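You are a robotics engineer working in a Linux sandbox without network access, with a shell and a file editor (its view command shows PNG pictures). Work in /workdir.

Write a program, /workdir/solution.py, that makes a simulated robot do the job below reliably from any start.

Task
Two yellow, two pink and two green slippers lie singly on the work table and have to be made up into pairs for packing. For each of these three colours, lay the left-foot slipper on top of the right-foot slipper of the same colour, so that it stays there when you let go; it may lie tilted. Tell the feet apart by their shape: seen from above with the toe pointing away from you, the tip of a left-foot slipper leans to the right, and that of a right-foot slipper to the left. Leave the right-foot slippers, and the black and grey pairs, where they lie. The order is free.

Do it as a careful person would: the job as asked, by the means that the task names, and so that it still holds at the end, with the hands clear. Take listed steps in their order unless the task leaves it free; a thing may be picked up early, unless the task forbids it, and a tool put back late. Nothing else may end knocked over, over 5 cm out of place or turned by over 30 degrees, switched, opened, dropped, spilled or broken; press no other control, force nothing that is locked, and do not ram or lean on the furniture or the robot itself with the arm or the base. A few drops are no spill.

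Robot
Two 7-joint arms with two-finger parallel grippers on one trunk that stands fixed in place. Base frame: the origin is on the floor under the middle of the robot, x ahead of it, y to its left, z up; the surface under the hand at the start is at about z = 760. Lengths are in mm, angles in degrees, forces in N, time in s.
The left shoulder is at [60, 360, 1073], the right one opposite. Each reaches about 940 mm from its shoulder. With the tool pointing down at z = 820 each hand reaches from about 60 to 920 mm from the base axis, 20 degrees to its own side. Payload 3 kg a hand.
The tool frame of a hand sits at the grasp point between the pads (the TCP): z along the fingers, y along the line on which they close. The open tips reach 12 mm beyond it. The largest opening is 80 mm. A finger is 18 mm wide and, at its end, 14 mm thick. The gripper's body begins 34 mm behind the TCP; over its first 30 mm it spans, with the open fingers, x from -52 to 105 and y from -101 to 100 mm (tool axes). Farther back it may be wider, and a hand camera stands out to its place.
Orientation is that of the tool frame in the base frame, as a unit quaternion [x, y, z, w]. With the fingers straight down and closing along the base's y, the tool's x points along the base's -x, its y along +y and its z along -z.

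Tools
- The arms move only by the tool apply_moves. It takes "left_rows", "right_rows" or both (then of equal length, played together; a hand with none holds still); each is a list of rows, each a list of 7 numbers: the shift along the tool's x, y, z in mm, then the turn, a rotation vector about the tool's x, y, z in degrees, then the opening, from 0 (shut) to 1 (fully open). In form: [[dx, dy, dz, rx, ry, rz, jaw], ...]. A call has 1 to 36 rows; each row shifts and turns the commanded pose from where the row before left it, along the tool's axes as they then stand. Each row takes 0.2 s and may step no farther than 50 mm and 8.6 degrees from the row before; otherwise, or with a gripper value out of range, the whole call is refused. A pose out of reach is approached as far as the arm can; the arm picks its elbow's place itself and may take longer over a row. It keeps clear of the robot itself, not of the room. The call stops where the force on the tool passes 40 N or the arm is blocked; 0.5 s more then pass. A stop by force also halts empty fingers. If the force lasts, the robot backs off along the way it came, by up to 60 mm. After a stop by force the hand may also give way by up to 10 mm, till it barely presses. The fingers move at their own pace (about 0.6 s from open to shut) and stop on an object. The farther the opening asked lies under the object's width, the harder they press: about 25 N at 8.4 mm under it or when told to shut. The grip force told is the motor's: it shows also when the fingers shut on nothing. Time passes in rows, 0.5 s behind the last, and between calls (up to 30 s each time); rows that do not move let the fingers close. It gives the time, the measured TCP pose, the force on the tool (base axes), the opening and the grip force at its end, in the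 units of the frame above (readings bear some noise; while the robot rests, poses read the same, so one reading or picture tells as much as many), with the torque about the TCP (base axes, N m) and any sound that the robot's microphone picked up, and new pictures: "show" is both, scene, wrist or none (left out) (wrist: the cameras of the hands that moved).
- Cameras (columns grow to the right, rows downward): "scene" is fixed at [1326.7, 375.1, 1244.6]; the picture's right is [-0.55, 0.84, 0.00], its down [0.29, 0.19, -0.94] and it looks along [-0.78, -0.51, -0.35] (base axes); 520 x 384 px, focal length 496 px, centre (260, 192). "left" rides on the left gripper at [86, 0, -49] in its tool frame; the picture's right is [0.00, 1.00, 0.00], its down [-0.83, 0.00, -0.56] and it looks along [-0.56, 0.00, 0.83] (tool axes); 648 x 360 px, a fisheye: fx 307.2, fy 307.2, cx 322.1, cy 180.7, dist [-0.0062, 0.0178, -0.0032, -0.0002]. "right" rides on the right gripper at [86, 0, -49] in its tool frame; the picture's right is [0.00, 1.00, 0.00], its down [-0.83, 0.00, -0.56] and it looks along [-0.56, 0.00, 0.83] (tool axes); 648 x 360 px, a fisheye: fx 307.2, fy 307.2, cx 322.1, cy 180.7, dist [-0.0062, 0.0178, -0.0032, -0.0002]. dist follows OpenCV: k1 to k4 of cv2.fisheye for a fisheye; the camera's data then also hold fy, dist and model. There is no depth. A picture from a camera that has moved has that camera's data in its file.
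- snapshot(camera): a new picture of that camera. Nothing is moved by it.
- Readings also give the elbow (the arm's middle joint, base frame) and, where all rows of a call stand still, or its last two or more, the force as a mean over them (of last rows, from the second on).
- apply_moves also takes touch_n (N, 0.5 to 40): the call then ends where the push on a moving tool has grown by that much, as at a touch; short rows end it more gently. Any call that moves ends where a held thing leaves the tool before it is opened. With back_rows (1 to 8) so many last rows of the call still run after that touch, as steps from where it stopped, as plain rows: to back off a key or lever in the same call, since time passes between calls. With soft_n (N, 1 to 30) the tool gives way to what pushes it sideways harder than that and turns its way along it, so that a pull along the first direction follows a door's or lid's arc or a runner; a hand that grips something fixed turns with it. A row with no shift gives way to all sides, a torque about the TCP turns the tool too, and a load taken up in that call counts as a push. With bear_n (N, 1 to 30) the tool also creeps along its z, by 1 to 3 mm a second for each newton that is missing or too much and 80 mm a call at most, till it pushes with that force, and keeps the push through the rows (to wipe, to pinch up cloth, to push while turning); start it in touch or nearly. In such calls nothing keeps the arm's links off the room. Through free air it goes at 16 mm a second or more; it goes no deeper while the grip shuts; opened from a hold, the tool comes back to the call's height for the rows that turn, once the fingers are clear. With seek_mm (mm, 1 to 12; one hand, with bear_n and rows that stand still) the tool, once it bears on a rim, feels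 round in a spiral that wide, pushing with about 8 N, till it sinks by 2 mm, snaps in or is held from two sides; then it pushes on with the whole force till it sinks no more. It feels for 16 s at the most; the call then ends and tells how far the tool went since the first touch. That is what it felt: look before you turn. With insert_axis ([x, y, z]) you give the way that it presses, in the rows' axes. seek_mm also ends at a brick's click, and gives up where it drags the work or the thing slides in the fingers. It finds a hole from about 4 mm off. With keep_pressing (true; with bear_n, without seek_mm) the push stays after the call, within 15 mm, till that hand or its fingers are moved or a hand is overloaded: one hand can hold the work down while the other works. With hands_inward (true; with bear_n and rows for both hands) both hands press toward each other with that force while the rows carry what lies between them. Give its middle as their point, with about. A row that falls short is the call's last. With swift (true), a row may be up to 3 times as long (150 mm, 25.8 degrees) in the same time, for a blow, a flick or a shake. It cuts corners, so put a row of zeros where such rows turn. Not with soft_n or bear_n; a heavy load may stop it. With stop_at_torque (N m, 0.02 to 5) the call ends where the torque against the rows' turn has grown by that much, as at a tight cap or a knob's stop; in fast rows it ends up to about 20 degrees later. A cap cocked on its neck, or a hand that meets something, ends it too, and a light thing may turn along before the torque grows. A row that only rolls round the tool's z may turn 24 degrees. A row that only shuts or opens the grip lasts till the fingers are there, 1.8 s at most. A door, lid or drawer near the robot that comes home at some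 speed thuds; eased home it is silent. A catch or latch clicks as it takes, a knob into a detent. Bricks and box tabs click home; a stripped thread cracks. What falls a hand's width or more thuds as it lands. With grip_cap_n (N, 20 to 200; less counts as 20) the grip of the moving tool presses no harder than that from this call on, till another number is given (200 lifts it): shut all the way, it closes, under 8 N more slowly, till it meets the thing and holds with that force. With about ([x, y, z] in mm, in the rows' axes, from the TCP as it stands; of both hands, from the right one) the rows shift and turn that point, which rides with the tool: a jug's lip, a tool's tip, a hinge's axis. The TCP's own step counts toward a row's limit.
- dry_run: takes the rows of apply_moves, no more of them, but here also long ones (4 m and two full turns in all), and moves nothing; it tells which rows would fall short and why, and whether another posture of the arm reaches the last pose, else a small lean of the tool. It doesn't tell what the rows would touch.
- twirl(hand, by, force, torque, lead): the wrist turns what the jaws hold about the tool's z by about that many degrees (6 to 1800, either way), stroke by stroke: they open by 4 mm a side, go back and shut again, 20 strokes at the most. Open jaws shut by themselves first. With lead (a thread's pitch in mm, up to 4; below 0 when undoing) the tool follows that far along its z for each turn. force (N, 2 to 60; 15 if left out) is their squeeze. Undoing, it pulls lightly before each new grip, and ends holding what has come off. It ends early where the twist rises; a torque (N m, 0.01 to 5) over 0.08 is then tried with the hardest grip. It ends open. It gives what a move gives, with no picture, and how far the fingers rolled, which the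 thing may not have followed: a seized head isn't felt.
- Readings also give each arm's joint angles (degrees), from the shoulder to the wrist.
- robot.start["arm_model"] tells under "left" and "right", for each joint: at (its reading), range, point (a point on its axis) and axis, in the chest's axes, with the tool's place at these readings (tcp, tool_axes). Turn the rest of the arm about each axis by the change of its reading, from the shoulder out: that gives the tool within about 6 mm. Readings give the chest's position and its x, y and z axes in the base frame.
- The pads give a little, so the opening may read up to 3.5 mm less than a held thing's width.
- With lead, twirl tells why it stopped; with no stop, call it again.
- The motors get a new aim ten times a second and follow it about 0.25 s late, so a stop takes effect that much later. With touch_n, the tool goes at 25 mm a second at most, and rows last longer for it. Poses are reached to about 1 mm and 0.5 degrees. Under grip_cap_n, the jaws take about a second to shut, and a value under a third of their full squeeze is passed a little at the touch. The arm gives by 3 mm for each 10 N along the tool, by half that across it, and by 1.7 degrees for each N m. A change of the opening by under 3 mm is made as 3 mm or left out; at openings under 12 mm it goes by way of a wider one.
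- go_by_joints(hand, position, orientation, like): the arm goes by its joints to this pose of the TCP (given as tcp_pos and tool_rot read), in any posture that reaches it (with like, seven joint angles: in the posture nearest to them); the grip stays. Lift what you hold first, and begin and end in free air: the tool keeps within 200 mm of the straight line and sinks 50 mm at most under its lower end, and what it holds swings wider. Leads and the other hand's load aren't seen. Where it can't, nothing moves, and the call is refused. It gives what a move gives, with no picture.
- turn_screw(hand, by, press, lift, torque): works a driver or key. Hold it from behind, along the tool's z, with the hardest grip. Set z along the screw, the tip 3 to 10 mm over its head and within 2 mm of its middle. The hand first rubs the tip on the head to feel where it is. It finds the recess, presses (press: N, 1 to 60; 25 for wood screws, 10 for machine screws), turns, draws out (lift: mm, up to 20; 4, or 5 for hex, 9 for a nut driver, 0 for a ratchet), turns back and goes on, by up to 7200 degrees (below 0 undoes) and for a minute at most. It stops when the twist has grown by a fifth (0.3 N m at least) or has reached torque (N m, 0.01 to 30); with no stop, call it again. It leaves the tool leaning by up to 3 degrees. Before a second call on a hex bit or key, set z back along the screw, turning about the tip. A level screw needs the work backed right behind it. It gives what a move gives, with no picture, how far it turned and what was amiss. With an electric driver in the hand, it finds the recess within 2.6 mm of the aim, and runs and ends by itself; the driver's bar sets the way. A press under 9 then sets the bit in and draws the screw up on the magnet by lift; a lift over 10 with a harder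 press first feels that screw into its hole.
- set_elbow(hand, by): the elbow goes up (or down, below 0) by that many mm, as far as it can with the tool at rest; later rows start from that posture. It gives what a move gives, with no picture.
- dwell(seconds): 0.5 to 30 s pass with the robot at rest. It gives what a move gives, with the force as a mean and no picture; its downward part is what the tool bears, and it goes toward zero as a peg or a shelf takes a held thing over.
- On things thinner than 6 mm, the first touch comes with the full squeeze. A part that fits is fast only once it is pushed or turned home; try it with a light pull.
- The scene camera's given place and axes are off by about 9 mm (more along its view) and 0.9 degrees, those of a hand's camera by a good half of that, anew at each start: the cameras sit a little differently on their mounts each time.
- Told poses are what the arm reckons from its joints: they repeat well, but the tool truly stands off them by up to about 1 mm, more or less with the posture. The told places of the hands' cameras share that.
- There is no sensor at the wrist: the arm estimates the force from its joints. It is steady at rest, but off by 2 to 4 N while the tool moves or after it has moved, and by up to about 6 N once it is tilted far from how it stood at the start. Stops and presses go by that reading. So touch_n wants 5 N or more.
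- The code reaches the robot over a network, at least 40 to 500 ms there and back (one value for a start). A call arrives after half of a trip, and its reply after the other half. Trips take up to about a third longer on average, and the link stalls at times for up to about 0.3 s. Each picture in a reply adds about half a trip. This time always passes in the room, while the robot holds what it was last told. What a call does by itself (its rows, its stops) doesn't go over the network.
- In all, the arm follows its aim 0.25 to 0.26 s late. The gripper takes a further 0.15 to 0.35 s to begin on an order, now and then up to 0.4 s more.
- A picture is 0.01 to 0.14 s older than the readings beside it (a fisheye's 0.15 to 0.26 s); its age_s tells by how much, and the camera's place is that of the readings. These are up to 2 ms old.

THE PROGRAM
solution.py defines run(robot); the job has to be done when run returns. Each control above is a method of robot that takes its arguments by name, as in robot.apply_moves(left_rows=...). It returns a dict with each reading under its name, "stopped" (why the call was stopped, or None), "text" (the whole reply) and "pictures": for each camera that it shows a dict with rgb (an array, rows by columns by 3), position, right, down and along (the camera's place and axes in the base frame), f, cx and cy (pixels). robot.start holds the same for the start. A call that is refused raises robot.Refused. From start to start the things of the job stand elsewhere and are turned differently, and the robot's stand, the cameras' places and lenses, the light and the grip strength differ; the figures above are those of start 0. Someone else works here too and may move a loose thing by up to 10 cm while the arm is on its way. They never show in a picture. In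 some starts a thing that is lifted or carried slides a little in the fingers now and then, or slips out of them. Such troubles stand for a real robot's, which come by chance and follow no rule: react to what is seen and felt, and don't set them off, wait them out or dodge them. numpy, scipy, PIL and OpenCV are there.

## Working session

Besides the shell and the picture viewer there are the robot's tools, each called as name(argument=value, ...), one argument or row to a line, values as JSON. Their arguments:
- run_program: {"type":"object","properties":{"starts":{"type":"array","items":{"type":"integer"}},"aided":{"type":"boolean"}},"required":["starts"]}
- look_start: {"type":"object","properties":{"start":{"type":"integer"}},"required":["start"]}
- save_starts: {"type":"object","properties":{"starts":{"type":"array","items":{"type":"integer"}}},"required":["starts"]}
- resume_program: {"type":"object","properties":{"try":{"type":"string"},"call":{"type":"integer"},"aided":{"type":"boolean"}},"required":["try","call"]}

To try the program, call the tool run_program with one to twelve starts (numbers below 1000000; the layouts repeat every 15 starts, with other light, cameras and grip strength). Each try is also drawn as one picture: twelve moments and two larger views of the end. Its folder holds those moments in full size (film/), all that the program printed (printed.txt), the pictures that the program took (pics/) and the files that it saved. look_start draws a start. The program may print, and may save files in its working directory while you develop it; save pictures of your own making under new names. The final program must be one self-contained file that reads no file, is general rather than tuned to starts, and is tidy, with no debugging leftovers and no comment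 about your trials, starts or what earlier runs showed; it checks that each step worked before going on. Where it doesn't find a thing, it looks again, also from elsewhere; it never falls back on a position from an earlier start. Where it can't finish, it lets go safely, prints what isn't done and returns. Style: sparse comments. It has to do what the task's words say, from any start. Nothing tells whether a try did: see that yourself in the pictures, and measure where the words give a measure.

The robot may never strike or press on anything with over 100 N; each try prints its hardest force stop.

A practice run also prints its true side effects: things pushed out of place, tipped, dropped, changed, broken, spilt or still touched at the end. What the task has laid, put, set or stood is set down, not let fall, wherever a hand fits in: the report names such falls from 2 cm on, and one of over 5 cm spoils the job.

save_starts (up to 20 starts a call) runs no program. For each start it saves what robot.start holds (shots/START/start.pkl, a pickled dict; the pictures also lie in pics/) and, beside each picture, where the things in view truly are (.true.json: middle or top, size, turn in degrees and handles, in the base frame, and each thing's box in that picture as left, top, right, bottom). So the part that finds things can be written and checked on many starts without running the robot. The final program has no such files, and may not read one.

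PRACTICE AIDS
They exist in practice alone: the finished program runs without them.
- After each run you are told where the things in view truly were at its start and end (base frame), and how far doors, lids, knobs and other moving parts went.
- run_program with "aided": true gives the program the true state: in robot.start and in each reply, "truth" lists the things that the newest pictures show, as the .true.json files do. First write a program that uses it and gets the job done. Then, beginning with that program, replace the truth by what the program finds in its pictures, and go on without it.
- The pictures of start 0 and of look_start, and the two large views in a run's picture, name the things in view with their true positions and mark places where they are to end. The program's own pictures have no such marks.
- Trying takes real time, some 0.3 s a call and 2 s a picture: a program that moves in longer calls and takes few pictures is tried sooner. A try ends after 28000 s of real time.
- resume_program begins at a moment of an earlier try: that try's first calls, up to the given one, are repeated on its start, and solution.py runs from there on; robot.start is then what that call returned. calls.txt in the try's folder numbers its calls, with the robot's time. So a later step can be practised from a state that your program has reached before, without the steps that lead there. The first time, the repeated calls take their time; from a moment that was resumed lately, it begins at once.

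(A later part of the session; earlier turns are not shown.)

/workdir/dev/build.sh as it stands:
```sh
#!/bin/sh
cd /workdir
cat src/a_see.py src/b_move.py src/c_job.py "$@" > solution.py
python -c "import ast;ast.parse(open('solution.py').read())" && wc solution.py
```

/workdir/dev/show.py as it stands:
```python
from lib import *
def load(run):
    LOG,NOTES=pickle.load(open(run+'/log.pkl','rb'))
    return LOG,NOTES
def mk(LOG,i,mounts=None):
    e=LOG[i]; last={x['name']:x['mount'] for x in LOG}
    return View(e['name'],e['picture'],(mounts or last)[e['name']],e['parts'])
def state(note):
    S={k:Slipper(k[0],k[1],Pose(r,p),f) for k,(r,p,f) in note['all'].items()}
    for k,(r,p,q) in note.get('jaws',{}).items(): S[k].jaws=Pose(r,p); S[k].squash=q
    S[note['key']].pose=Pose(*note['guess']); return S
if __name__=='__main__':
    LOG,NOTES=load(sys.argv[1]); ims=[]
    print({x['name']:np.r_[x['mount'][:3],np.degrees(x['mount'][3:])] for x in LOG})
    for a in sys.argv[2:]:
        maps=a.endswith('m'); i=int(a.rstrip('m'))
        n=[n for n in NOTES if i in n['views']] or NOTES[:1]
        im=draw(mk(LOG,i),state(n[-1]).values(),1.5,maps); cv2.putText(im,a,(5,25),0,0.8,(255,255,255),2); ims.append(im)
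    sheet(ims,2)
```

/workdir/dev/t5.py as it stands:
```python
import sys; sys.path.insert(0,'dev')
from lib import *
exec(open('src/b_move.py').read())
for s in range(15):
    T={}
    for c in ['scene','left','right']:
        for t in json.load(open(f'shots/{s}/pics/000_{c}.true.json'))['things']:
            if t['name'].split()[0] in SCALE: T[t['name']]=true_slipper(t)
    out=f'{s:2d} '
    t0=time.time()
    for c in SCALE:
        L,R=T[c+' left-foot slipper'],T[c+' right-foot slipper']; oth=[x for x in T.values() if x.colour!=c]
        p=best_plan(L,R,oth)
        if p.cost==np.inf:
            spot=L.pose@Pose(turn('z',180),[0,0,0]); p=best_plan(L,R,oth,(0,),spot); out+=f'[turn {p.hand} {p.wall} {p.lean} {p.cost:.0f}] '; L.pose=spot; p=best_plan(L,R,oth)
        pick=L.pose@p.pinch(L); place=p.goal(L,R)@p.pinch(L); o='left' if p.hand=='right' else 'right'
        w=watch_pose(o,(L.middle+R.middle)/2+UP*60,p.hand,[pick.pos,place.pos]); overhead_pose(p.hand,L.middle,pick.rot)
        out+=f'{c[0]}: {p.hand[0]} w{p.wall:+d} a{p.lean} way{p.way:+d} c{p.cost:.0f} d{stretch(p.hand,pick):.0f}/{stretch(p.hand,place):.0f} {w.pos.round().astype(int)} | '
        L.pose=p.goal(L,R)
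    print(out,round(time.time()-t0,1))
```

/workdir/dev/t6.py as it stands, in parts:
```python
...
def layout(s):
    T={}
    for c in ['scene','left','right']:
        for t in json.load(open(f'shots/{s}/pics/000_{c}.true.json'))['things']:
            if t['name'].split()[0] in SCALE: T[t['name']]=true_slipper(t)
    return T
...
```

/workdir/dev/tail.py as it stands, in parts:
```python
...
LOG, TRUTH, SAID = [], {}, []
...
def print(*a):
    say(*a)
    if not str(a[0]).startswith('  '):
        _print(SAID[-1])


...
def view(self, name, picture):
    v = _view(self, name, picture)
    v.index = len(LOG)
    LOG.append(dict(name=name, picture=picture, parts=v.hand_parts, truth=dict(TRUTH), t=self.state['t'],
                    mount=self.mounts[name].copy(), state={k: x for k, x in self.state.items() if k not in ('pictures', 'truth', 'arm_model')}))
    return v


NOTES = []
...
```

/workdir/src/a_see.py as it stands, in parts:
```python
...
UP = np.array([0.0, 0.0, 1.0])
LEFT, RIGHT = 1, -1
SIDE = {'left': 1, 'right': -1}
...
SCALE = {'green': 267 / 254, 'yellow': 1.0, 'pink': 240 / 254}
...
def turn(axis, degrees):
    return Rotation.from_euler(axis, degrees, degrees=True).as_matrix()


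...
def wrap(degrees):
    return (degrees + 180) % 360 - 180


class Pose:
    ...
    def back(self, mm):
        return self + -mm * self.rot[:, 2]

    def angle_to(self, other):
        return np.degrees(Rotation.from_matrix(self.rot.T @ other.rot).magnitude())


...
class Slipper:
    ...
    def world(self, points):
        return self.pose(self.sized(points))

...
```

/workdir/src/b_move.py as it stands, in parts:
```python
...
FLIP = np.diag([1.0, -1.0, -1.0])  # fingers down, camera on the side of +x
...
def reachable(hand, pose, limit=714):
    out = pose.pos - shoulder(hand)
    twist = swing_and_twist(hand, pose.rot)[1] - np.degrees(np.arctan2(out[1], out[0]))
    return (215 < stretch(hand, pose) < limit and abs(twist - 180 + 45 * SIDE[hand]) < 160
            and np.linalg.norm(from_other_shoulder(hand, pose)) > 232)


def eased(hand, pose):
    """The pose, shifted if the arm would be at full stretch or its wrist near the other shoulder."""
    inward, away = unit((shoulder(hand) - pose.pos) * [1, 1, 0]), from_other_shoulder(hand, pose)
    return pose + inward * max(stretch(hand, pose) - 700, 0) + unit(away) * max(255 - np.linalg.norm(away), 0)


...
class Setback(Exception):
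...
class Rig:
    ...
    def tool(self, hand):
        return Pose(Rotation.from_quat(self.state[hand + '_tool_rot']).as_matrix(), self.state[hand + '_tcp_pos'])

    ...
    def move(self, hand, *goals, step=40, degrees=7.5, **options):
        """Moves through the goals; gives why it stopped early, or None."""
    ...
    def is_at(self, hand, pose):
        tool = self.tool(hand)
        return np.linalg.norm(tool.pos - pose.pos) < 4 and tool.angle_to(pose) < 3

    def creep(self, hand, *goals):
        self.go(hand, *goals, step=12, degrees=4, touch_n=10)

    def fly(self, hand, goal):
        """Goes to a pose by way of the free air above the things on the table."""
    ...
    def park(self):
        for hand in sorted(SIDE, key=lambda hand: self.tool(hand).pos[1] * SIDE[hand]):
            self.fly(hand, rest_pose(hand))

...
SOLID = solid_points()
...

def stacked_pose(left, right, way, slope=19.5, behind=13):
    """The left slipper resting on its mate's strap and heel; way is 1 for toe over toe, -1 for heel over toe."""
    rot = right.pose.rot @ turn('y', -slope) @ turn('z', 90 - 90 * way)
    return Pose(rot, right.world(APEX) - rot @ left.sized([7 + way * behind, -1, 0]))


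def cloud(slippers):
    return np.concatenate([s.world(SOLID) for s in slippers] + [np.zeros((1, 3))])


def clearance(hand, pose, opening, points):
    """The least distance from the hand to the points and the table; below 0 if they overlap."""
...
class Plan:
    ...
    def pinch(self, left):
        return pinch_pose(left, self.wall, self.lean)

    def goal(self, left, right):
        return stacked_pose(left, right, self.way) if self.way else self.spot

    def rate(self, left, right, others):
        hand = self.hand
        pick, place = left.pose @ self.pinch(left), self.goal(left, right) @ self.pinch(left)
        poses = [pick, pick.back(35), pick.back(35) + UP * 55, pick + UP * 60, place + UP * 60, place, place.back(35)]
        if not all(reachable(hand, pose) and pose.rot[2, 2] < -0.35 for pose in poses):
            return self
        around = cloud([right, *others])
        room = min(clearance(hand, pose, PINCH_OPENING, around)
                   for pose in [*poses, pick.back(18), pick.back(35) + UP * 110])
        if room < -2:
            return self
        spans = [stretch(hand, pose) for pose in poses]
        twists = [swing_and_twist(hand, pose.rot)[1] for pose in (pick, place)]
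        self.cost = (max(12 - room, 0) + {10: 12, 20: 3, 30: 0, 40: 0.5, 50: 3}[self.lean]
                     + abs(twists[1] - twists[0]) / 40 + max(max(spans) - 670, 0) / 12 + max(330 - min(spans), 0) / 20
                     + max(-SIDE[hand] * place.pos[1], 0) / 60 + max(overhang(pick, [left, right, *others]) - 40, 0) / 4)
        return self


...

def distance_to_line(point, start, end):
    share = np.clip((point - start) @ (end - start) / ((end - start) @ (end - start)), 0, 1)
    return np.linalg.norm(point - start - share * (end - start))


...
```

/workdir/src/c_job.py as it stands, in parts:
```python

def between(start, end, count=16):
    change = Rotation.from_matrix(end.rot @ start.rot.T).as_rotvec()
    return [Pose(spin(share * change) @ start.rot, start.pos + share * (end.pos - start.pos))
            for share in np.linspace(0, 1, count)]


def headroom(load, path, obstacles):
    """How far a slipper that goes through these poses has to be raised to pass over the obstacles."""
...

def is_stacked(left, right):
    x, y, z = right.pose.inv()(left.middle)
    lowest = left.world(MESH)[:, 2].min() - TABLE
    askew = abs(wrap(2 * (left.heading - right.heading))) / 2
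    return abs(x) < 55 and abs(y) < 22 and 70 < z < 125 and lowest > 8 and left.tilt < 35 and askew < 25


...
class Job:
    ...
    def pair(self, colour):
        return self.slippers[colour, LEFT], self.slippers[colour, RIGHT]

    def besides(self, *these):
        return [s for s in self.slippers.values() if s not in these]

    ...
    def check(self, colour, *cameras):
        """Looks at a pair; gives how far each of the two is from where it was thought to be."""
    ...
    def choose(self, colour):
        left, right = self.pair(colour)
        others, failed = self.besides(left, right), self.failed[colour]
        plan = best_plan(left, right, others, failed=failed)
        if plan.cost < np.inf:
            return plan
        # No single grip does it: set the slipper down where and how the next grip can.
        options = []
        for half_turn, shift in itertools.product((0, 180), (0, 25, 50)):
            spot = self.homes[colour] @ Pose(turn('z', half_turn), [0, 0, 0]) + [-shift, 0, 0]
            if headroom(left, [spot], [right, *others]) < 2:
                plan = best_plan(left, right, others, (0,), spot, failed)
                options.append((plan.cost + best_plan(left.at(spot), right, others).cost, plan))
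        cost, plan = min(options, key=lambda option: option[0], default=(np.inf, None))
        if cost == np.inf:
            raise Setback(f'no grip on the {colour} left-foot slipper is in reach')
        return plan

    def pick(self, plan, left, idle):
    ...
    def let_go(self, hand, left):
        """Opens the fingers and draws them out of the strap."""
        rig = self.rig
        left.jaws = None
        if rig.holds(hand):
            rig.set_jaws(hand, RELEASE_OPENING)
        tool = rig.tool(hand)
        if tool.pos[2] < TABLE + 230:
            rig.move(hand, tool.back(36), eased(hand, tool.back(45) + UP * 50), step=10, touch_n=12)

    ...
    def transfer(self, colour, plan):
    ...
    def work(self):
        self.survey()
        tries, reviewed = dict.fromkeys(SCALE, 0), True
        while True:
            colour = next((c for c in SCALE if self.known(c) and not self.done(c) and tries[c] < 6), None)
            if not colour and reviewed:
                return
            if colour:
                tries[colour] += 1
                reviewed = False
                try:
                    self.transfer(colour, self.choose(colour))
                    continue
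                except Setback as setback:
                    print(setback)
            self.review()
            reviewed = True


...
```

```bash
cd /workdir && python - <<'EOF'
p='src/b_move.py'; s=open(p).read()
def rep(a,b):
    global s
    assert a in s,a
    s=s.replace(a,b)
rep("np.linalg.norm(tool.pos - pose.pos) < 4 and tool.angle_to(pose) < 3","np.linalg.norm(tool.pos - pose.pos) < 9 and tool.angle_to(pose) < 5")
rep('''def stacked_pose(''','''def withdrawal(tool, slipper_pose):
    """The poses that take the open fingers out of the strap and above it."""
    return [tool.back(35), tool.back(35) + 25 * slipper_pose.rot[:, 2]]


def stacked_pose(''')
rep('''        hand = self.hand
        pick, place = left.pose @ self.pinch(left), self.goal(left, right) @ self.pinch(left)
        poses = [pick, pick.back(35), pick.back(35) + UP * 55, pick + UP * 60, place + UP * 60, place, place.back(35)]
''','''        hand, goal = self.hand, self.goal(left, right)
        pick, place = left.pose @ self.pinch(left), goal @ self.pinch(left)
        poses = [pick.back(35) + UP * 55, pick.back(35), pick, pick + UP * 60,
                 place + UP * 60, place, *withdrawal(place, goal)]
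''')
rep('''def distance_to_line(''','''def best_drag(left, others):
    """The hand, its pose on the near end of the footbed, and the shift that bring a far slipper nearer."""
    spot = min(left.world([[-95, 0, 24], [107, -3, 23]]), key=lambda point: point[0])
    shifts = [length * turn('z', bearing)[:, 0] for length in (90, 60, 30) for bearing in (180, 200, 160, 225, 135)]
    for shift in shifts:
        if headroom(left, between(left.pose + shift / 4, left.pose + shift, 5), others) > 5:
            continue
        for lean, hand in itertools.product((15, 30, 42), sorted(SIDE, key=lambda hand: -SIDE[hand] * spot[1])):
            press = Pose(turn('y', -lean) @ FLIP, spot).back(12)
            if all(reachable(hand, pose, 700) and clearance(hand, pose, 0, cloud(others)) > 0
                   for pose in between(press, press + shift, 4)):
                return hand, press, shift
    raise Setback(f'the {left.colour} left-foot slipper is out of reach')


def distance_to_line(''')
# move path helpers into the planning part
c=open('src/c_job.py').read()
i=c.index('def between('); j=c.index('def is_stacked(')
rep('def best_drag(',c[i:j]+'def best_drag(')
open(p,'w').write(s)
p='src/c_job.py'; s=c[:i]+c[j:]
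rep("rig.move(hand, tool.back(36), eased(hand, tool.back(45) + UP * 50), step=10, touch_n=12)","rig.move(hand, *withdrawal(tool, left.pose), step=10, touch_n=12)")
rep('''        if cost == np.inf:
            raise Setback(f'no grip on the {colour} left-foot slipper is in reach')
        return plan
''','''        return plan if cost < np.inf else None

    def draw_near(self, left):
        rig = self.rig
        hand, press, shift = best_drag(left, self.besides(left))
        rig.park()
        rig.opening[hand] = 0
        rig.fly(hand, eased(hand, press + UP * 130))
        rig.creep(hand, press + UP * 50)
        if max(self.check(left.colour, *SIDE)) < 8:
            rig.move(hand, press + UP * -8, step=6, touch_n=6)
            rig.move(hand, rig.tool(hand) + shift, step=6, bear_n=9)
            rig.move(hand, rig.tool(hand) + UP * 60, step=10)
''')
rep('''                try:
                    self.transfer(colour, self.choose(colour))
                    continue
''','''                try:
                    plan = self.choose(colour)
                    if plan:
                        self.transfer(colour, plan)
                        continue
                    self.draw_near(self.slippers[colour, LEFT])
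''')
open(p,'w').write(s)
p='dev/tail.py'; s=open(p).read()
rep("picture=picture, parts","picture=dict(picture, rgb=cv2.imencode('.jpg', np.asarray(picture['rgb'], np.uint8), [cv2.IMWRITE_JPEG_QUALITY, 97, cv2.IMWRITE_JPEG_SAMPLING_FACTOR, cv2.IMWRITE_JPEG_SAMPLING_FACTOR_444])[1]), parts")
open(p,'w').write(s)
p='dev/show.py'; s=open(p).read()
rep("    return LOG,NOTES","    for e in LOG:\n        if np.ndim(e['picture']['rgb'])<3: e['picture']['rgb']=cv2.imdecode(e['picture']['rgb'],1)\n    return LOG,NOTES")
open(p,'w').write(s)
EOF
python -c "import cv2;print(cv2.__version__,cv2.IMWRITE_JPEG_SAMPLING_FACTOR_444)"; python dev/t5.py | cut -c1-200
cat > dev/only_green.py <<'EOF'

_done = Job.done
Job.done = lambda self, c: c != 'green' or _done(self, c)
EOF
dev/build.sh dev/tail.py dev/only_green.py
```

```text
4.12.0 1118481
 0 g: r w-1 a30 way+1 c0 d645/574 [ 749  253 1152] | y: l w+1 a30 way+1 c15 d492/509 [ 493 -421 1104] | p: r w-1 a30 way+1 c12 d499/346 [ 425  407 1126] |  0.7
 1 g: r w-1 a30 way+1 c0 d664/556 [ 774  307 1129] | y: r w+1 a30 way-1 c3 d415/290 [ 460  277 1198] | p: r w-1 a30 way+1 c1 d517/377 [ 420  442 1126] |  0.7
 2 g: r w-1 a30 way+1 c0 d549/441 [ 702  177 1129] | y: l w+1 a30 way-1 c4 d482/602 [ 407 -518 1127] | p: r w-1 a30 way+1 c3 d429/288 [ 367  355 1126] |  0.7
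 3 g: r w-1 a30 way-1 c1 d571/626 [ 765  153 1152] | y: r w+1 a30 way-1 c3 d320/275 [ 458  142 1198] | p: l w-1 a30 way+1 c11 d343/384 [ 389 -368 1173] |  0.6
 4 g: r w-1 a30 way-1 c0 d606/651 [ 760  251 1129] | y: l w+1 a30 way+1 c14 d424/435 [ 429 -383 1104] | p: r w-1 a30 way+1 c1 d524/383 [ 398  443 1126] |  0.5
 5 g: r w-1 a30 way+1 c0 d625/561 [ 737  214 1129] | y: r w+1 a30 way-1 c5 d394/317 [ 455  251 1198] | p: r w-1 a30 way+1 c0 d529/389 [ 439  425 1126] |  0.6
 6 g: r w-1 a30 way-1 c0 d537/580 [ 734   89 1129] | y: r w+1 a30 way-1 c21 d295/269 [ 416  124 1174] | p: l w-1 a30 way+1 c4 d338/382 [ 394 -374 1173] |  0.5
 7 [turn left -1 10 34] g: r w-1 a50 way-1 c6 d700/693 [ 765  374 1152] | y: l w+1 a30 way+1 c13 d413/436 [ 517 -329 1104] | p: r w-1 a30 way+1 c2 d542/401 [ 396  483 1126] |  0.4
 8 g: r w-1 a30 way+1 c10 d589/437 [ 726  167 1129] | y: l w+1 a10 way+1 c17 d496/516 [ 405 -477 1104] | p: r w-1 a30 way+1 c3 d423/281 [ 366  348 1126] |  0.6
 9 g: r w-1 a30 way+1 c0 d591/611 [ 716   95 1152] | y: l w+1 a20 way+1 c17 d580/591 [ 478 -534 1104] | p: l w-1 a30 way+1 c2 d382/421 [ 450 -386 1173] |  0.5
10 g: r w-1 a30 way+1 c0 d632/563 [ 779  268 1129] | y: r w+1 a30 way-1 c0 d384/336 [ 489  238 1198] | p: r w-1 a30 way+1 c0 d488/347 [ 411  409 1126] |  0.7
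11 g: r w-1 a30 way-1 c0 d563/661 [ 732   98 1152] | y: l w+1 a10 way+1 c18 d575/582 [ 449 -539 1104] | p: l w-1 a30 way+1 c2 d368/411 [ 425 -391 1173] |  0.5
12 g: r w-1 a30 way+1 c0 d672/564 [ 776  323 1129] | y: l w+1 a30 way+1 c3 d452/542 [ 503 -421 1127] | p: r w-1 a30 way+1 c1 d525/385 [ 420  452 1126] |  0.7
13 g: r w-1 a30 way+1 c0 d671/548 [ 750  235 1129] | y: l w+1 a30 way+1 c2 d476/456 [ 521 -395 1104] | p: r w-1 a30 way+1 c1 d565/423 [ 482  441 1126] |  0.7
14 g: r w-1 a50 way-1 c11 d627/693 [ 780  242 1129] | y: l w+1 a30 way+1 c15 d526/557 [ 558 -446 1104] | p: r w-1 a30 way+1 c2 d461/326 [ 438  366 1126] |  0.6
 1169  6262 52190 solution.py
```

resume_program(
  try="016_start58",
  call=32,
  aided=true,
)

```text
start 58: the program ran to its end; ended at 250 s after 108 calls; force stops 0; side effects: none; picture: runs/018_start58/film.png
truly, at the start (base frame, mm): yellow left-foot slipper middle [530.0, -61.0, 798.0], turned -93.0 degrees; yellow right-foot slipper middle [416.0, -189.0, 798.0], turned -100.0 degrees; pink left-foot slipper middle [489.0, 197.0, 796.0], turned -96.0 degrees; pink right-foot slipper middle [476.0, 72.0, 796.0], turned -96.0 degrees; green left-foot slipper middle [811.0, 3.0, 800.0], turned -96.0 degrees; green right-foot slipper middle [796.0, -138.0, 800.0], turned -96.0 degrees; loop tie middle [487.0, -362.0, 782.0]; loop tie middle [487.0, -364.0, 783.0]; loop tie middle [489.0, -356.0, 778.0]; loop tie middle [487.0, -351.0, 776.0]; loop tie middle [482.0, -368.0, 783.0]; loop tie middle [480.0, -372.0, 783.0]; loop tie middle [480.0, -374.0, 783.0]; loop tie middle [479.0, -378.0, 782.0]; loop tie middle [475.0, -381.0, 782.0]; clear plastic bag middle [492.0, -387.0, 777.0]
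truly, at the end (base frame, mm): yellow left-foot slipper middle [530.0, -61.0, 798.0], turned -93.0 degrees; yellow right-foot slipper middle [416.0, -189.0, 798.0], turned -100.0 degrees; pink left-foot slipper middle [489.0, 197.0, 796.0], turned -96.0 degrees; pink right-foot slipper middle [476.0, 72.0, 796.0], turned -96.0 degrees; green left-foot slipper middle [774.0, -134.0, 870.0], turned -97.0 degrees; green right-foot slipper middle [796.0, -138.0, 800.0], turned -96.0 degrees; loop tie middle [475.0, -381.0, 782.0]; loop tie middle [480.0, -372.0, 783.0]; loop tie middle [480.0, -374.0, 783.0]; loop tie middle [479.0, -378.0, 782.0]; loop tie middle [482.0, -368.0, 783.0]; loop tie middle [487.0, -364.0, 783.0]; loop tie middle [487.0, -362.0, 782.0]; clear plastic bag middle [492.0, -387.0, 777.0]; hang tag middle [415.0, 355.0, 777.0], turned 80.0 degrees; loop tie middle [489.0, -356.0, 778.0]
green right -1 40 1 6
green pair: done
yellow pair: done
pink pair: done
```

```bash
cd /workdir && python - <<'EOF'
import sys; sys.path.insert(0,'dev')
from show import *
LOG,N=load('runs/018_start58')
print(LOG[3]['truth']['green left-foot slipper'])
EOF
ls -la runs/018_start58; head -5 runs/018_start58/said.txt
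```

```text
{'name': 'green left-foot slipper', 'centre': [911.0, 2.0, 800.0], 'size': [106.0, 267.0, 79.0], 'yaw': -96.0, 'tilt': 0, 'foot_top_z': [760.0, 839.0]}
total 5988
drwxr-xr-x  4 agent agent    4096 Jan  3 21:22 .
drwxr-xr-x 38 agent agent    4096 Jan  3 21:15 ..
-rw-r--r--  1 agent agent    2851 Jan  1  1970 calls.txt
drwxr-xr-x  2 agent agent    4096 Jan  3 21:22 film
-rw-r--r--  1 agent agent 1575227 Jan  1  1970 film.png
-rw-r--r--  1 agent agent 4472478 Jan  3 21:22 log.pkl
drwxr-xr-x  2 agent agent    4096 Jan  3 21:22 pics
-rw-r--r--  1 agent agent      73 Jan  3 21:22 printed.txt
-rw-r--r--  1 agent agent    3063 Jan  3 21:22 said.txt
-rw-r--r--  1 agent agent   52190 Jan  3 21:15 solution.py
   t 114 v7 g+1 share 0.88 seen 163 moved 1.2 err [-1.3  0.  -0.3] yaw 0.7 tilt 0.0/0.0
   t 114 v7 g-1 share 0.94 seen 207 moved 0.8 err [-1.  -0.8  0.2] yaw -0.4 tilt 0.0/0.0
   t 118 stop: stopped in row 10 (left hand): the force on the tool changed by as much as was asked; the commanded pose now lies on the row's line, as far along as the tool got
   t 156 v9 g+1 share 0.83 seen 622 moved 78.3 err [-1.1 -0.4 -0.6] yaw 0.4 tilt 0.1/0.0
   t 156 v9 g-1 share 0.87 seen 628 moved 0.9 err [-1.  -0.5 -0.3] yaw -0.2 tilt 0.0/0.0
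```

```bash
cd /workdir && python - <<'EOF'
p='src/b_move.py'; s=open(p).read()
def rep(a,b):
    global s
    assert a in s,a
    s=s.replace(a,b)
rep('''def best_drag(left, others):
    """The hand, its pose on the near end of the footbed, and the shift that bring a far slipper nearer."""
    spot = min(left.world([[-95, 0, 24], [107, -3, 23]]), key=lambda point: point[0])
    shifts = [length * turn('z', bearing)[:, 0] for length in (90, 60, 30) for bearing in (180, 200, 160, 225, 135)]
    for shift in shifts:
''','''def best_drag(left, others, target):
    """The hand, its pose on the near end of the footbed, and the shift that drag a slipper toward the target."""
    spot = min(left.world([[-95, 0, 24], [107, -3, 23]]), key=lambda point: point[0])
    shifts = [length * turn('z', bearing)[:, 0] for length in (30, 60, 90, 120) for bearing in range(0, 360, 15)]
    for shift in sorted(shifts, key=lambda shift: np.linalg.norm(left.pose.pos + shift - target))[:40]:
''')
open(p,'w').write(s)
p='src/c_job.py'; s=open(p).read()
rep("best_drag(left, self.besides(left))","best_drag(left, self.besides(left), self.homes[left.colour].pos - [20, 0, 0])")
open(p,'w').write(s)
EOF
cat > dev/t11.py <<'EOF'
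import sys; sys.path.insert(0,'dev')
from t6 import *
exec(open('src/c_job.py').read())
import multiprocessing as mp
def job(s):
    rng=np.random.default_rng(s); out=f'{s:2d} '
    J=Job.__new__(Job); T=layout(s)
    J.slippers={(x.colour,x.foot):x for x in T.values()}; J.homes={x.colour:x.pose for x in T.values() if x.foot==1}; J.failed={c:[] for c in SCALE}
    for c in SCALE:
        L,R=J.pair(c); home=L.pose; out+=' | '+c[0]; n=0
        while n<10:
            a,r=rng.uniform(0,6.28),rng.uniform(30,100)
            L.pose=home+np.array([np.cos(a),np.sin(a),0])*r
            from scipy.spatial import cKDTree
            if cKDTree(cloud(J.besides(L))[:,:2]).query(L.world(SOLID)[:,:2])[0].min()<3 or L.pose.pos[0]<330: continue
            n+=1; tag=' '
            for k in range(4):
                p=J.choose(c)
                if p and p.way: tag+=f'{p.cost:.0f}'; break
                if p: tag+='T'; L.pose=p.spot
                else:
                    try: h,pr,sh=best_drag(L,J.besides(L),home.pos-[20,0,0]); L.pose=L.pose+sh*0.87; tag+='D'
                    except Setback: tag+='X%s'%L.pose.pos[:2].round(); break
            out+=tag
        L.pose=stacked_pose(L,R,1 if abs(wrap(L.heading-R.heading))<90 else -1)
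    return out
if __name__=='__main__':
    for o in mp.Pool(2).imap(job,range(15)): print(o,flush=True)
EOF
time python dev/t11.py
```

```text
 0  | g 1 0 0 0 13 0 1 T0 6 0 | y 3 4 10 4 3 7 3 8 7 8 | p 8 0 0 0 0 0 1 0 0 0
 1  | g 2 1 0 0 1 3 2 15 0 2 | y 3 3 3 3 5 3 3 3 5 3 | p 1 9 1 1 1 1 8 1 1 13
 2  | g 0 0 0 2 0 0 4 0 0 1 | y 6 4 4 12 9 6 4 10 8 6 | p 7 10 8 12 5 3 3 16 3 10
 3  | g 1 1 1 1 4 2 9 4 1 3 | y 11 3 6 3 5 3 8 5 3 3 | p 2 2 2 4 3 2 4 15 4 4
 4  | g 14 2 0 2 5 0 0 0 15 3 | y 2 6 2 2 2 6 3 3 7 2 | p 1 3 1 13 13 4 1 1 5 1
 5  | g 2 1 0 4 0 8 5 2 4 7 | y 5 7 6 5 5 7 6 5 6 5 | p 24 9 0 0 0 7 0 8 0 0
 6  | g 0 0 5 0 0 0 12 0 0 0 | y 16 14 7 6 6 14 12 16 17 8 | p 4 5 4 4 2 15 4 4 4 4
 7  | g DT5 T5 DT5 DT5 T5 T5 T5 DT5 T5 T5 | y 1 8 6 10 2 1 2 1 7 9 | p 14 1 6 1 3 10 4 1 13 5
 8  | g 1 0 0 0 0 0 0 9 0 0 | y 9 19 12 17 16 12 8 8 20 7 | p 4 3 3 6 3 8 18 9 10 3
 9  | g 0 0 6 1 0 12 13 14 1 0 | y 9 7 15 5 6 5 7 11 5 11 | p 3 3 11 3 3 3 3 15 3 2
10  | g 14 0 3 4 1 0 1 0 0 0 | y 2 2 4 2 0 2 2 2 5 2 | p 0 0 0 0 8 3 0 0 0 0
11  | g 1 0 8 0 0 7 5 0 8 13 | y 16 22 6 16 17 6 6 5 14 6 | p 16 4 4 4 3 6 14 4 4 4
12  | g 4 2 0 11 6 10 0 2 3 0 | y 3 3 3 3 3 6 4 5 9 4 | p 1 1 1 1 1 6 4 1 3 8
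13  | g T0 11 2 8 0 4 T0 19 15 3 | y 4 14 2 4 7 5 8 3 2 10 | p 8 1 1 1 6 1 1 1 6 11
14  | g 31 12 5 27 6 5 T11 5 5 6 | y 3 5 4 9 3 8 6 3 3 8 | p 1 1 2 2 2 2 2 11 11 2
real	0m52.087s
user	1m40.284s
sys	0m0.092s
```

```bash
cd /workdir && dev/build.sh dev/tail.py
```

```text
 1166  6261 52246 solution.py
```

run_program(
  starts=[65,66,67,68,69,71,82,83],
)

```text
start 65: the program ran to its end; ended at 251 s after 169 calls; force stops 0; side effects: none; picture: runs/019_start65/film.png
truly, at the start (base frame, mm): yellow left-foot slipper middle [487.0, -77.0, 798.0], turned -93.0 degrees; yellow right-foot slipper middle [423.0, -230.0, 798.0], turned -91.0 degrees; pink left-foot slipper middle [445.0, 181.0, 796.0], turned -96.0 degrees; pink right-foot slipper middle [432.0, 56.0, 796.0], turned -96.0 degrees; green left-foot slipper middle [767.0, -11.0, 800.0], turned -96.0 degrees; green right-foot slipper middle [813.0, -164.0, 800.0], turned -107.0 degrees; loop tie middle [445.0, -379.0, 783.0]; loop tie middle [445.0, -378.0, 782.0]; loop tie middle [448.0, -372.0, 778.0]; loop tie middle [440.0, -383.0, 783.0]; loop tie middle [438.0, -388.0, 783.0]; loop tie middle [438.0, -390.0, 783.0]; loop tie middle [445.0, -367.0, 776.0]; loop tie middle [438.0, -394.0, 782.0]; loop tie middle [434.0, -397.0, 782.0]; clear plastic bag middle [450.0, -402.0, 777.0]
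truly, at the end (base frame, mm): yellow left-foot slipper middle [413.0, -228.0, 867.0], turned 90.0 degrees; yellow right-foot slipper middle [424.0, -229.0, 798.0], turned -91.0 degrees; pink left-foot slipper middle [413.0, 60.0, 858.0], turned -96.0 degrees; pink right-foot slipper middle [433.0, 56.0, 796.0], turned -96.0 degrees; green left-foot slipper middle [794.0, -154.0, 870.0], turned -109.0 degrees; green right-foot slipper middle [814.0, -164.0, 800.0], turned -108.0 degrees; loop tie middle [438.0, -388.0, 783.0]; loop tie middle [440.0, -383.0, 783.0]; loop tie middle [438.0, -390.0, 783.0]; loop tie middle [445.0, -379.0, 783.0]; loop tie middle [438.0, -394.0, 782.0]; loop tie middle [445.0, -378.0, 782.0]; loop tie middle [434.0, -397.0, 782.0]; loop tie middle [448.0, -372.0, 778.0]; clear plastic bag middle [450.0, -402.0, 777.0]; loop tie middle [445.0, -367.0, 776.0]
green right -1 30 1 0
yellow right 1 30 -1 5
pink right -1 30 1 0
green pair: done
yellow pair: done
pink pair: done

start 66: the program ran to its end; ended at 391 s after 223 calls; force stops 0; side effects: none; picture: runs/019_start66/film.png
truly, at the start (base frame, mm): yellow left-foot slipper middle [441.0, -198.0, 798.0], turned -93.0 degrees; yellow right-foot slipper middle [391.0, -297.0, 798.0], turned -97.0 degrees; pink left-foot slipper middle [401.0, 60.0, 796.0], turned -96.0 degrees; pink right-foot slipper middle [387.0, -65.0, 796.0], turned -96.0 degrees; green left-foot slipper middle [722.0, -136.0, 800.0], turned -96.0 degrees; green right-foot slipper middle [747.0, -300.0, 800.0], turned 91.0 degrees; black right-foot slipper middle [638.0, 112.0, 801.0], turned 180.0 degrees; loop tie middle [396.0, -499.0, 782.0]; loop tie middle [396.0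, -500.0, 783.0]; loop tie middle [398.0, -493.0, 778.0]; loop tie middle [391.0, -504.0, 783.0]; loop tie middle [396.0, -487.0, 776.0]; loop tie middle [389.0, -508.0, 783.0]; loop tie middle [389.0, -510.0, 783.0]; loop tie middle [388.0, -514.0, 782.0]; loop tie middle [384.0, -518.0, 782.0]
truly, at the end (base frame, mm): yellow left-foot slipper middle [380.0, -300.0, 867.0], turned 81.0 degrees; yellow right-foot slipper middle [391.0, -297.0, 798.0], turned -97.0 degrees; pink left-foot slipper middle [370.0, -57.0, 859.0], turned -99.0 degrees; pink right-foot slipper middle [387.0, -65.0, 796.0], turned -96.0 degrees; green left-foot slipper middle [758.0, -300.0, 873.0], turned -88.0 degrees; green right-foot slipper middle [746.0, -300.0, 800.0], turned 91.0 degrees; loop tie middle [396.0, -499.0, 782.0]; loop tie middle [396.0, -500.0, 783.0]; loop tie middle [398.0, -493.0, 778.0]; loop tie middle [391.0, -504.0, 783.0]; loop tie middle [396.0, -487.0, 776.0]; loop tie middle [389.0, -508.0, 783.0]; loop tie middle [389.0, -510.0, 783.0]; loop tie middle [388.0, -514.0, 782.0]; loop tie middle [384.0, -518.0, 782.0]; clear plastic bag middle [401.0, -523.0, 777.0]
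green right -1 30 -1 0
yellow right 1 30 -1 20
a yellow slipper has been moved
yellow left -1 30 -1 17
pink left -1 30 1 3
green pair: done
yellow pair: done
pink pair: done

start 67: the program ran to its end; ended at 379 s after 215 calls; force stops 0; side effects: none; picture: runs/019_start67/film.png
truly, at the start (base frame, mm): yellow left-foot slipper middle [483.0, -5.0, 798.0], turned -81.0 degrees; yellow right-foot slipper middle [456.0, -113.0, 798.0], turned -85.0 degrees; pink left-foot slipper middle [390.0, 239.0, 796.0], turned -84.0 degrees; pink right-foot slipper middle [403.0, 114.0, 796.0], turned -84.0 degrees; green left-foot slipper middle [800.0, 126.0, 800.0], turned 101.0 degrees; green right-foot slipper middle [848.0, -46.0, 801.0], turned 114.0 degrees; black right-foot slipper middle [610.0, 340.0, 801.0], turned -168.0 degrees; black left-foot slipper middle [587.0, 450.0, 832.0], turned 12.0 degrees; grey left-foot slipper middle [748.0, 445.0, 829.0], turned 3.0 degrees; grey right-foot slipper middle [753.0, 338.0, 800.0], turned -177.0 degrees; loop tie middle [504.0, -309.0, 782.0]; loop tie middle [505.0, -302.0, 778.0]; loop tie middle [504.0, -310.0, 783.0]; loop tie middle [501.0, -298.0, 776.0]; loop tie middle [500.0, -315.0, 783.0]; loop tie middle [499.0, -319.0, 783.0]
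truly, at the end (base frame, mm): yellow left-foot slipper middle [434.0, -110.0, 864.0], turned -86.0 degrees; yellow right-foot slipper middle [456.0, -113.0, 798.0], turned -85.0 degrees; pink left-foot slipper middle [383.0, 115.0, 858.0], turned -86.0 degrees; pink right-foot slipper middle [403.0, 113.0, 796.0], turned -84.0 degrees; green left-foot slipper middle [856.0, -41.0, 873.0], turned -67.0 degrees; green right-foot slipper middle [847.0, -47.0, 800.0], turned 115.0 degrees; loop tie middle [497.0, -330.0, 782.0]; loop tie middle [500.0, -326.0, 782.0]; loop tie middle [500.0, -321.0, 783.0]; loop tie middle [499.0, -319.0, 783.0]; loop tie middle [500.0, -315.0, 783.0]; black left-foot slipper middle [587.0, 450.0, 832.0], turned 12.0 degrees; loop tie middle [504.0, -310.0, 783.0]; loop tie middle [504.0, -309.0, 782.0]; clear plastic bag middle [514.0, -331.0, 777.0]; loop tie middle [505.0, -302.0, 778.0]
green left -1 10 0 34
green right -1 50 -1 5
yellow left 1 30 1 12
pink right -1 30 1 1
green pair: done
yellow pair: done
pink pair: done

start 68: the program ran to its end; ended at 262 s after 170 calls; force stops 0; side effects: none; picture: runs/019_start68/film.png
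truly, at the start (base frame, mm): yellow left-foot slipper middle [427.0, -151.0, 798.0], turned -89.0 degrees; yellow right-foot slipper middle [384.0, -253.0, 798.0], turned -93.0 degrees; pink left-foot slipper middle [369.0, 104.0, 796.0], turned -92.0 degrees; pink right-foot slipper middle [364.0, -22.0, 796.0], turned -92.0 degrees; green left-foot slipper middle [754.0, -70.0, 800.0], turned -96.0 degrees; green right-foot slipper middle [698.0, -209.0, 800.0], turned -92.0 degrees; black right-foot slipper middle [602.0, 173.0, 801.0], turned -176.0 degrees; black left-foot slipper middle [594.0, 286.0, 832.0], turned 4.0 degrees; grey right-foot slipper middle [743.0, 150.0, 800.0], turned 175.0 degrees; grey left-foot slipper middle [753.0, 257.0, 829.0], turned -5.0 degrees; loop tie middle [404.0, -454.0, 782.0]; loop tie middle [404.0, -455.0, 783.0]; loop tie middle [406.0, -447.0, 778.0]; loop tie middle [403.0, -443.0, 776.0]; loop tie middle [399.0, -460.0, 783.0]; loop tie middle [398.0, -464.0, 783.0]
truly, at the end (base frame, mm): yellow left-foot slipper middle [363.0, -244.0, 864.0], turned -91.0 degrees; yellow right-foot slipper middle [385.0, -254.0, 798.0], turned -93.0 degrees; pink left-foot slipper middle [345.0, -14.0, 858.0], turned -93.0 degrees; pink right-foot slipper middle [365.0, -21.0, 796.0], turned -92.0 degrees; green left-foot slipper middle [676.0, -203.0, 870.0], turned -94.0 degrees; green right-foot slipper middle [698.0, -209.0, 800.0], turned -92.0 degrees; loop tie middle [404.0, -455.0, 783.0]; loop tie middle [404.0, -454.0, 782.0]; loop tie middle [399.0, -460.0, 783.0]; loop tie middle [398.0, -464.0, 783.0]; loop tie middle [398.0, -466.0, 783.0]; loop tie middle [406.0, -447.0, 778.0]; loop tie middle [397.0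, -470.0, 782.0]; loop tie middle [403.0, -443.0, 776.0]; loop tie middle [394.0, -474.0, 782.0]; clear plastic bag middle [411.0, -478.0, 777.0]
green right -1 30 1 10
yellow left 1 10 1 16
pink right -1 30 1 3
green pair: done
yellow pair: done
pink pair: done

start 69: the program ran to its end; ended at 297 s after 174 calls; force stops 0; side effects: none; picture: runs/019_start69/film.png
truly, at the start (base frame, mm): yellow left-foot slipper middle [502.0, -209.0, 798.0], turned -92.0 degrees; yellow right-foot slipper middle [455.0, -309.0, 798.0], turned -96.0 degrees; pink left-foot slipper middle [456.0, 48.0, 796.0], turned -95.0 degrees; pink right-foot slipper middle [445.0, -77.0, 796.0], turned -95.0 degrees; green left-foot slipper middle [781.0, -139.0, 800.0], turned -95.0 degrees; green right-foot slipper middle [884.0, -309.0, 800.0], turned -85.0 degrees; loop tie middle [465.0, -511.0, 782.0]; loop tie middle [466.0, -512.0, 783.0]; loop tie middle [468.0, -505.0, 778.0]; loop tie middle [465.0, -500.0, 776.0]; loop tie middle [460.0, -516.0, 783.0]; loop tie middle [459.0, -521.0, 783.0]; loop tie middle [459.0, -523.0, 783.0]; loop tie middle [458.0, -527.0, 782.0]; loop tie middle [455.0, -530.0, 782.0]; clear plastic bag middle [471.0, -535.0, 777.0]
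truly, at the end (base frame, mm): yellow left-foot slipper middle [434.0, -301.0, 864.0], turned -96.0 degrees; yellow right-foot slipper middle [456.0, -311.0, 798.0], turned -96.0 degrees; pink left-foot slipper middle [426.0, -71.0, 858.0], turned -96.0 degrees; pink right-foot slipper middle [446.0, -77.0, 796.0], turned -95.0 degrees; green left-foot slipper middle [862.0, -306.0, 870.0], turned -86.0 degrees; green right-foot slipper middle [884.0, -309.0, 800.0], turned -85.0 degrees; loop tie middle [465.0, -511.0, 782.0]; loop tie middle [466.0, -512.0, 783.0]; loop tie middle [460.0, -516.0, 783.0]; loop tie middle [468.0, -505.0, 778.0]; loop tie middle [465.0, -500.0, 776.0]; loop tie middle [459.0, -521.0, 783.0]; loop tie middle [459.0, -523.0, 783.0]; loop tie middle [458.0, -527.0, 782.0]; loop tie middle [455.0, -530.0, 782.0]; tie bundle middle [457.0, -518.0, 772.0]
green right -1 30 1 0
yellow left 1 20 1 16
pink left -1 30 1 2
green pair: done
yellow pair: done
pink pair: done

start 71: the program ran to its end; ended at 325 s after 200 calls; force stops 0; side effects: none; picture: runs/019_start71/film.png
truly, at the start (base frame, mm): yellow left-foot slipper middle [474.0, -215.0, 798.0], turned -93.0 degrees; yellow right-foot slipper middle [424.0, -314.0, 798.0], turned -97.0 degrees; pink left-foot slipper middle [432.0, 44.0, 796.0], turned -96.0 degrees; pink right-foot slipper middle [419.0, -82.0, 796.0], turned -96.0 degrees; green left-foot slipper middle [754.0, -150.0, 800.0], turned -96.0 degrees; green right-foot slipper middle [827.0, -324.0, 800.0], turned 95.0 degrees; loop tie middle [431.0, -517.0, 783.0]; loop tie middle [431.0, -516.0, 782.0]; loop tie middle [426.0, -521.0, 783.0]; loop tie middle [425.0, -525.0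, 783.0]; loop tie middle [425.0, -527.0, 783.0]; loop tie middle [434.0, -509.0, 778.0]; loop tie middle [424.0, -531.0, 782.0]; loop tie middle [431.0, -504.0, 776.0]; loop tie middle [420.0, -535.0, 782.0]; clear plastic bag middle [436.0, -540.0, 777.0]
truly, at the end (base frame, mm): yellow left-foot slipper middle [404.0, -308.0, 864.0], turned -95.0 degrees; yellow right-foot slipper middle [425.0, -315.0, 798.0], turned -97.0 degrees; pink left-foot slipper middle [400.0, -75.0, 858.0], turned -97.0 degrees; pink right-foot slipper middle [419.0, -82.0, 796.0], turned -96.0 degrees; green left-foot slipper middle [838.0, -326.0, 873.0], turned -84.0 degrees; green right-foot slipper middle [827.0, -324.0, 800.0], turned 95.0 degrees; loop tie middle [431.0, -516.0, 782.0]; loop tie middle [431.0, -517.0, 783.0]; loop tie middle [426.0, -521.0, 783.0]; loop tie middle [434.0, -509.0, 778.0]; loop tie middle [431.0, -504.0, 776.0]; loop tie middle [425.0, -525.0, 783.0]; loop tie middle [425.0, -527.0, 783.0]; loop tie middle [424.0, -531.0, 782.0]; loop tie middle [420.0, -535.0, 782.0]; clear plastic bag middle [436.0, -540.0, 777.0]
green right -1 30 -1 0
a green slipper has been moved
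green right -1 30 -1 7
yellow left 1 10 1 17
pink left -1 30 1 2
green pair: done
yellow pair: done
pink pair: done

start 82: the program ran to its end; ended at 438 s after 260 calls; force stops 0; side effects: none; picture: runs/019_start82/film.png
truly, at the start (base frame, mm): yellow left-foot slipper middle [483.0, -5.0, 798.0], turned -81.0 degrees; yellow right-foot slipper middle [456.0, -113.0, 798.0], turned -85.0 degrees; pink left-foot slipper middle [390.0, 239.0, 796.0], turned -84.0 degrees; pink right-foot slipper middle [403.0, 114.0, 796.0], turned -84.0 degrees; green left-foot slipper middle [800.0, 126.0, 800.0], turned 101.0 degrees; green right-foot slipper middle [848.0, -46.0, 801.0], turned 114.0 degrees; black right-foot slipper middle [610.0, 340.0, 801.0], turned -168.0 degrees; black left-foot slipper middle [587.0, 450.0, 832.0], turned 12.0 degrees; grey right-foot slipper middle [753.0, 338.0, 800.0], turned -177.0 degrees; grey left-foot slipper middle [748.0, 445.0, 829.0], turned 3.0 degrees; beige tray middle [348.0, 420.0, 767.0], turned -84.0 degrees; hang tag middle [311.0, 366.0, 765.0], turned 88.0 degrees; hang tag middle [304.0, 366.0, 773.0], turned -119.0 degrees; hang tag middle [304.0, 375.0, 772.0], turned 71.0 degrees; hang tag middle [315.0, 378.0, 766.0], turned -110.0 degrees; hang tag middle [297.0, 338.0, 766.0], turned -36.0 degrees
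truly, at the end (base frame, mm): yellow left-foot slipper middle [435.0, -111.0, 864.0], turned -85.0 degrees; yellow right-foot slipper middle [456.0, -113.0, 798.0], turned -85.0 degrees; pink left-foot slipper middle [382.0, 115.0, 858.0], turned -86.0 degrees; pink right-foot slipper middle [403.0, 114.0, 796.0], turned -84.0 degrees; green left-foot slipper middle [858.0, -41.0, 873.0], turned -66.0 degrees; green right-foot slipper middle [847.0, -46.0, 800.0], turned 114.0 degrees; loop tie middle [497.0, -330.0, 782.0]; black left-foot slipper middle [587.0, 450.0, 832.0], turned 12.0 degrees; loop tie middle [500.0, -326.0, 782.0]; loop tie middle [500.0, -321.0, 783.0]; loop tie middle [499.0, -319.0, 783.0]; loop tie middle [500.0, -315.0, 783.0]; loop tie middle [504.0, -310.0, 783.0]; loop tie middle [504.0, -309.0, 782.0]; clear plastic bag middle [514.0, -331.0, 777.0]; loop tie middle [505.0, -302.0, 778.0]
truly, parts that move: spray bottle trigger turns from 0 (shut) to 20 (open) degrees: -0 at the start, -0 to -0 on the way, -0 at the end
green left -1 10 0 34
green right -1 50 -1 5
the green slipper slipped out
green right -1 50 -1 14
yellow left 1 30 1 12
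pink right -1 30 1 1
green pair: done
yellow pair: done
pink pair: done

start 83: the program ran to its end; ended at 254 s after 170 calls; force stops 0; side effects: none; picture: runs/019_start83/film.png
truly, at the start (base frame, mm): yellow left-foot slipper middle [427.0, -151.0, 798.0], turned -89.0 degrees; yellow right-foot slipper middle [384.0, -253.0, 798.0], turned -93.0 degrees; pink left-foot slipper middle [369.0, 104.0, 796.0], turned -92.0 degrees; pink right-foot slipper middle [364.0, -22.0, 796.0], turned -92.0 degrees; green left-foot slipper middle [754.0, -70.0, 800.0], turned -96.0 degrees; green right-foot slipper middle [698.0, -209.0, 800.0], turned -92.0 degrees; loop tie middle [404.0, -454.0, 782.0]; loop tie middle [404.0, -455.0, 783.0]; loop tie middle [406.0, -447.0, 778.0]; loop tie middle [399.0, -460.0, 783.0]; loop tie middle [403.0, -443.0, 776.0]; loop tie middle [398.0, -464.0, 783.0]; loop tie middle [398.0, -466.0, 783.0]; loop tie middle [397.0, -470.0, 782.0]; loop tie middle [394.0, -474.0, 782.0]; clear plastic bag middle [411.0, -478.0, 777.0]
truly, at the end (base frame, mm): yellow left-foot slipper middle [363.0, -246.0, 864.0], turned -91.0 degrees; yellow right-foot slipper middle [384.0, -253.0, 798.0], turned -93.0 degrees; pink left-foot slipper middle [346.0, -12.0, 858.0], turned -95.0 degrees; pink right-foot slipper middle [364.0, -22.0, 796.0], turned -92.0 degrees; green left-foot slipper middle [674.0, -201.0, 869.0], turned -94.0 degrees; green right-foot slipper middle [698.0, -209.0, 800.0], turned -92.0 degrees; loop tie middle [404.0, -455.0, 783.0]; loop tie middle [404.0, -454.0, 782.0]; loop tie middle [399.0, -460.0, 783.0]; loop tie middle [398.0, -464.0, 783.0]; loop tie middle [398.0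, -466.0, 783.0]; loop tie middle [406.0, -447.0, 778.0]; loop tie middle [397.0, -470.0, 782.0]; loop tie middle [403.0, -443.0, 776.0]; loop tie middle [394.0, -474.0, 782.0]; clear plastic bag middle [411.0, -478.0, 777.0]
green right -1 30 1 10
yellow left 1 10 1 16
pink right -1 30 1 3
green pair: done
yellow pair: done
pink pair: done
```

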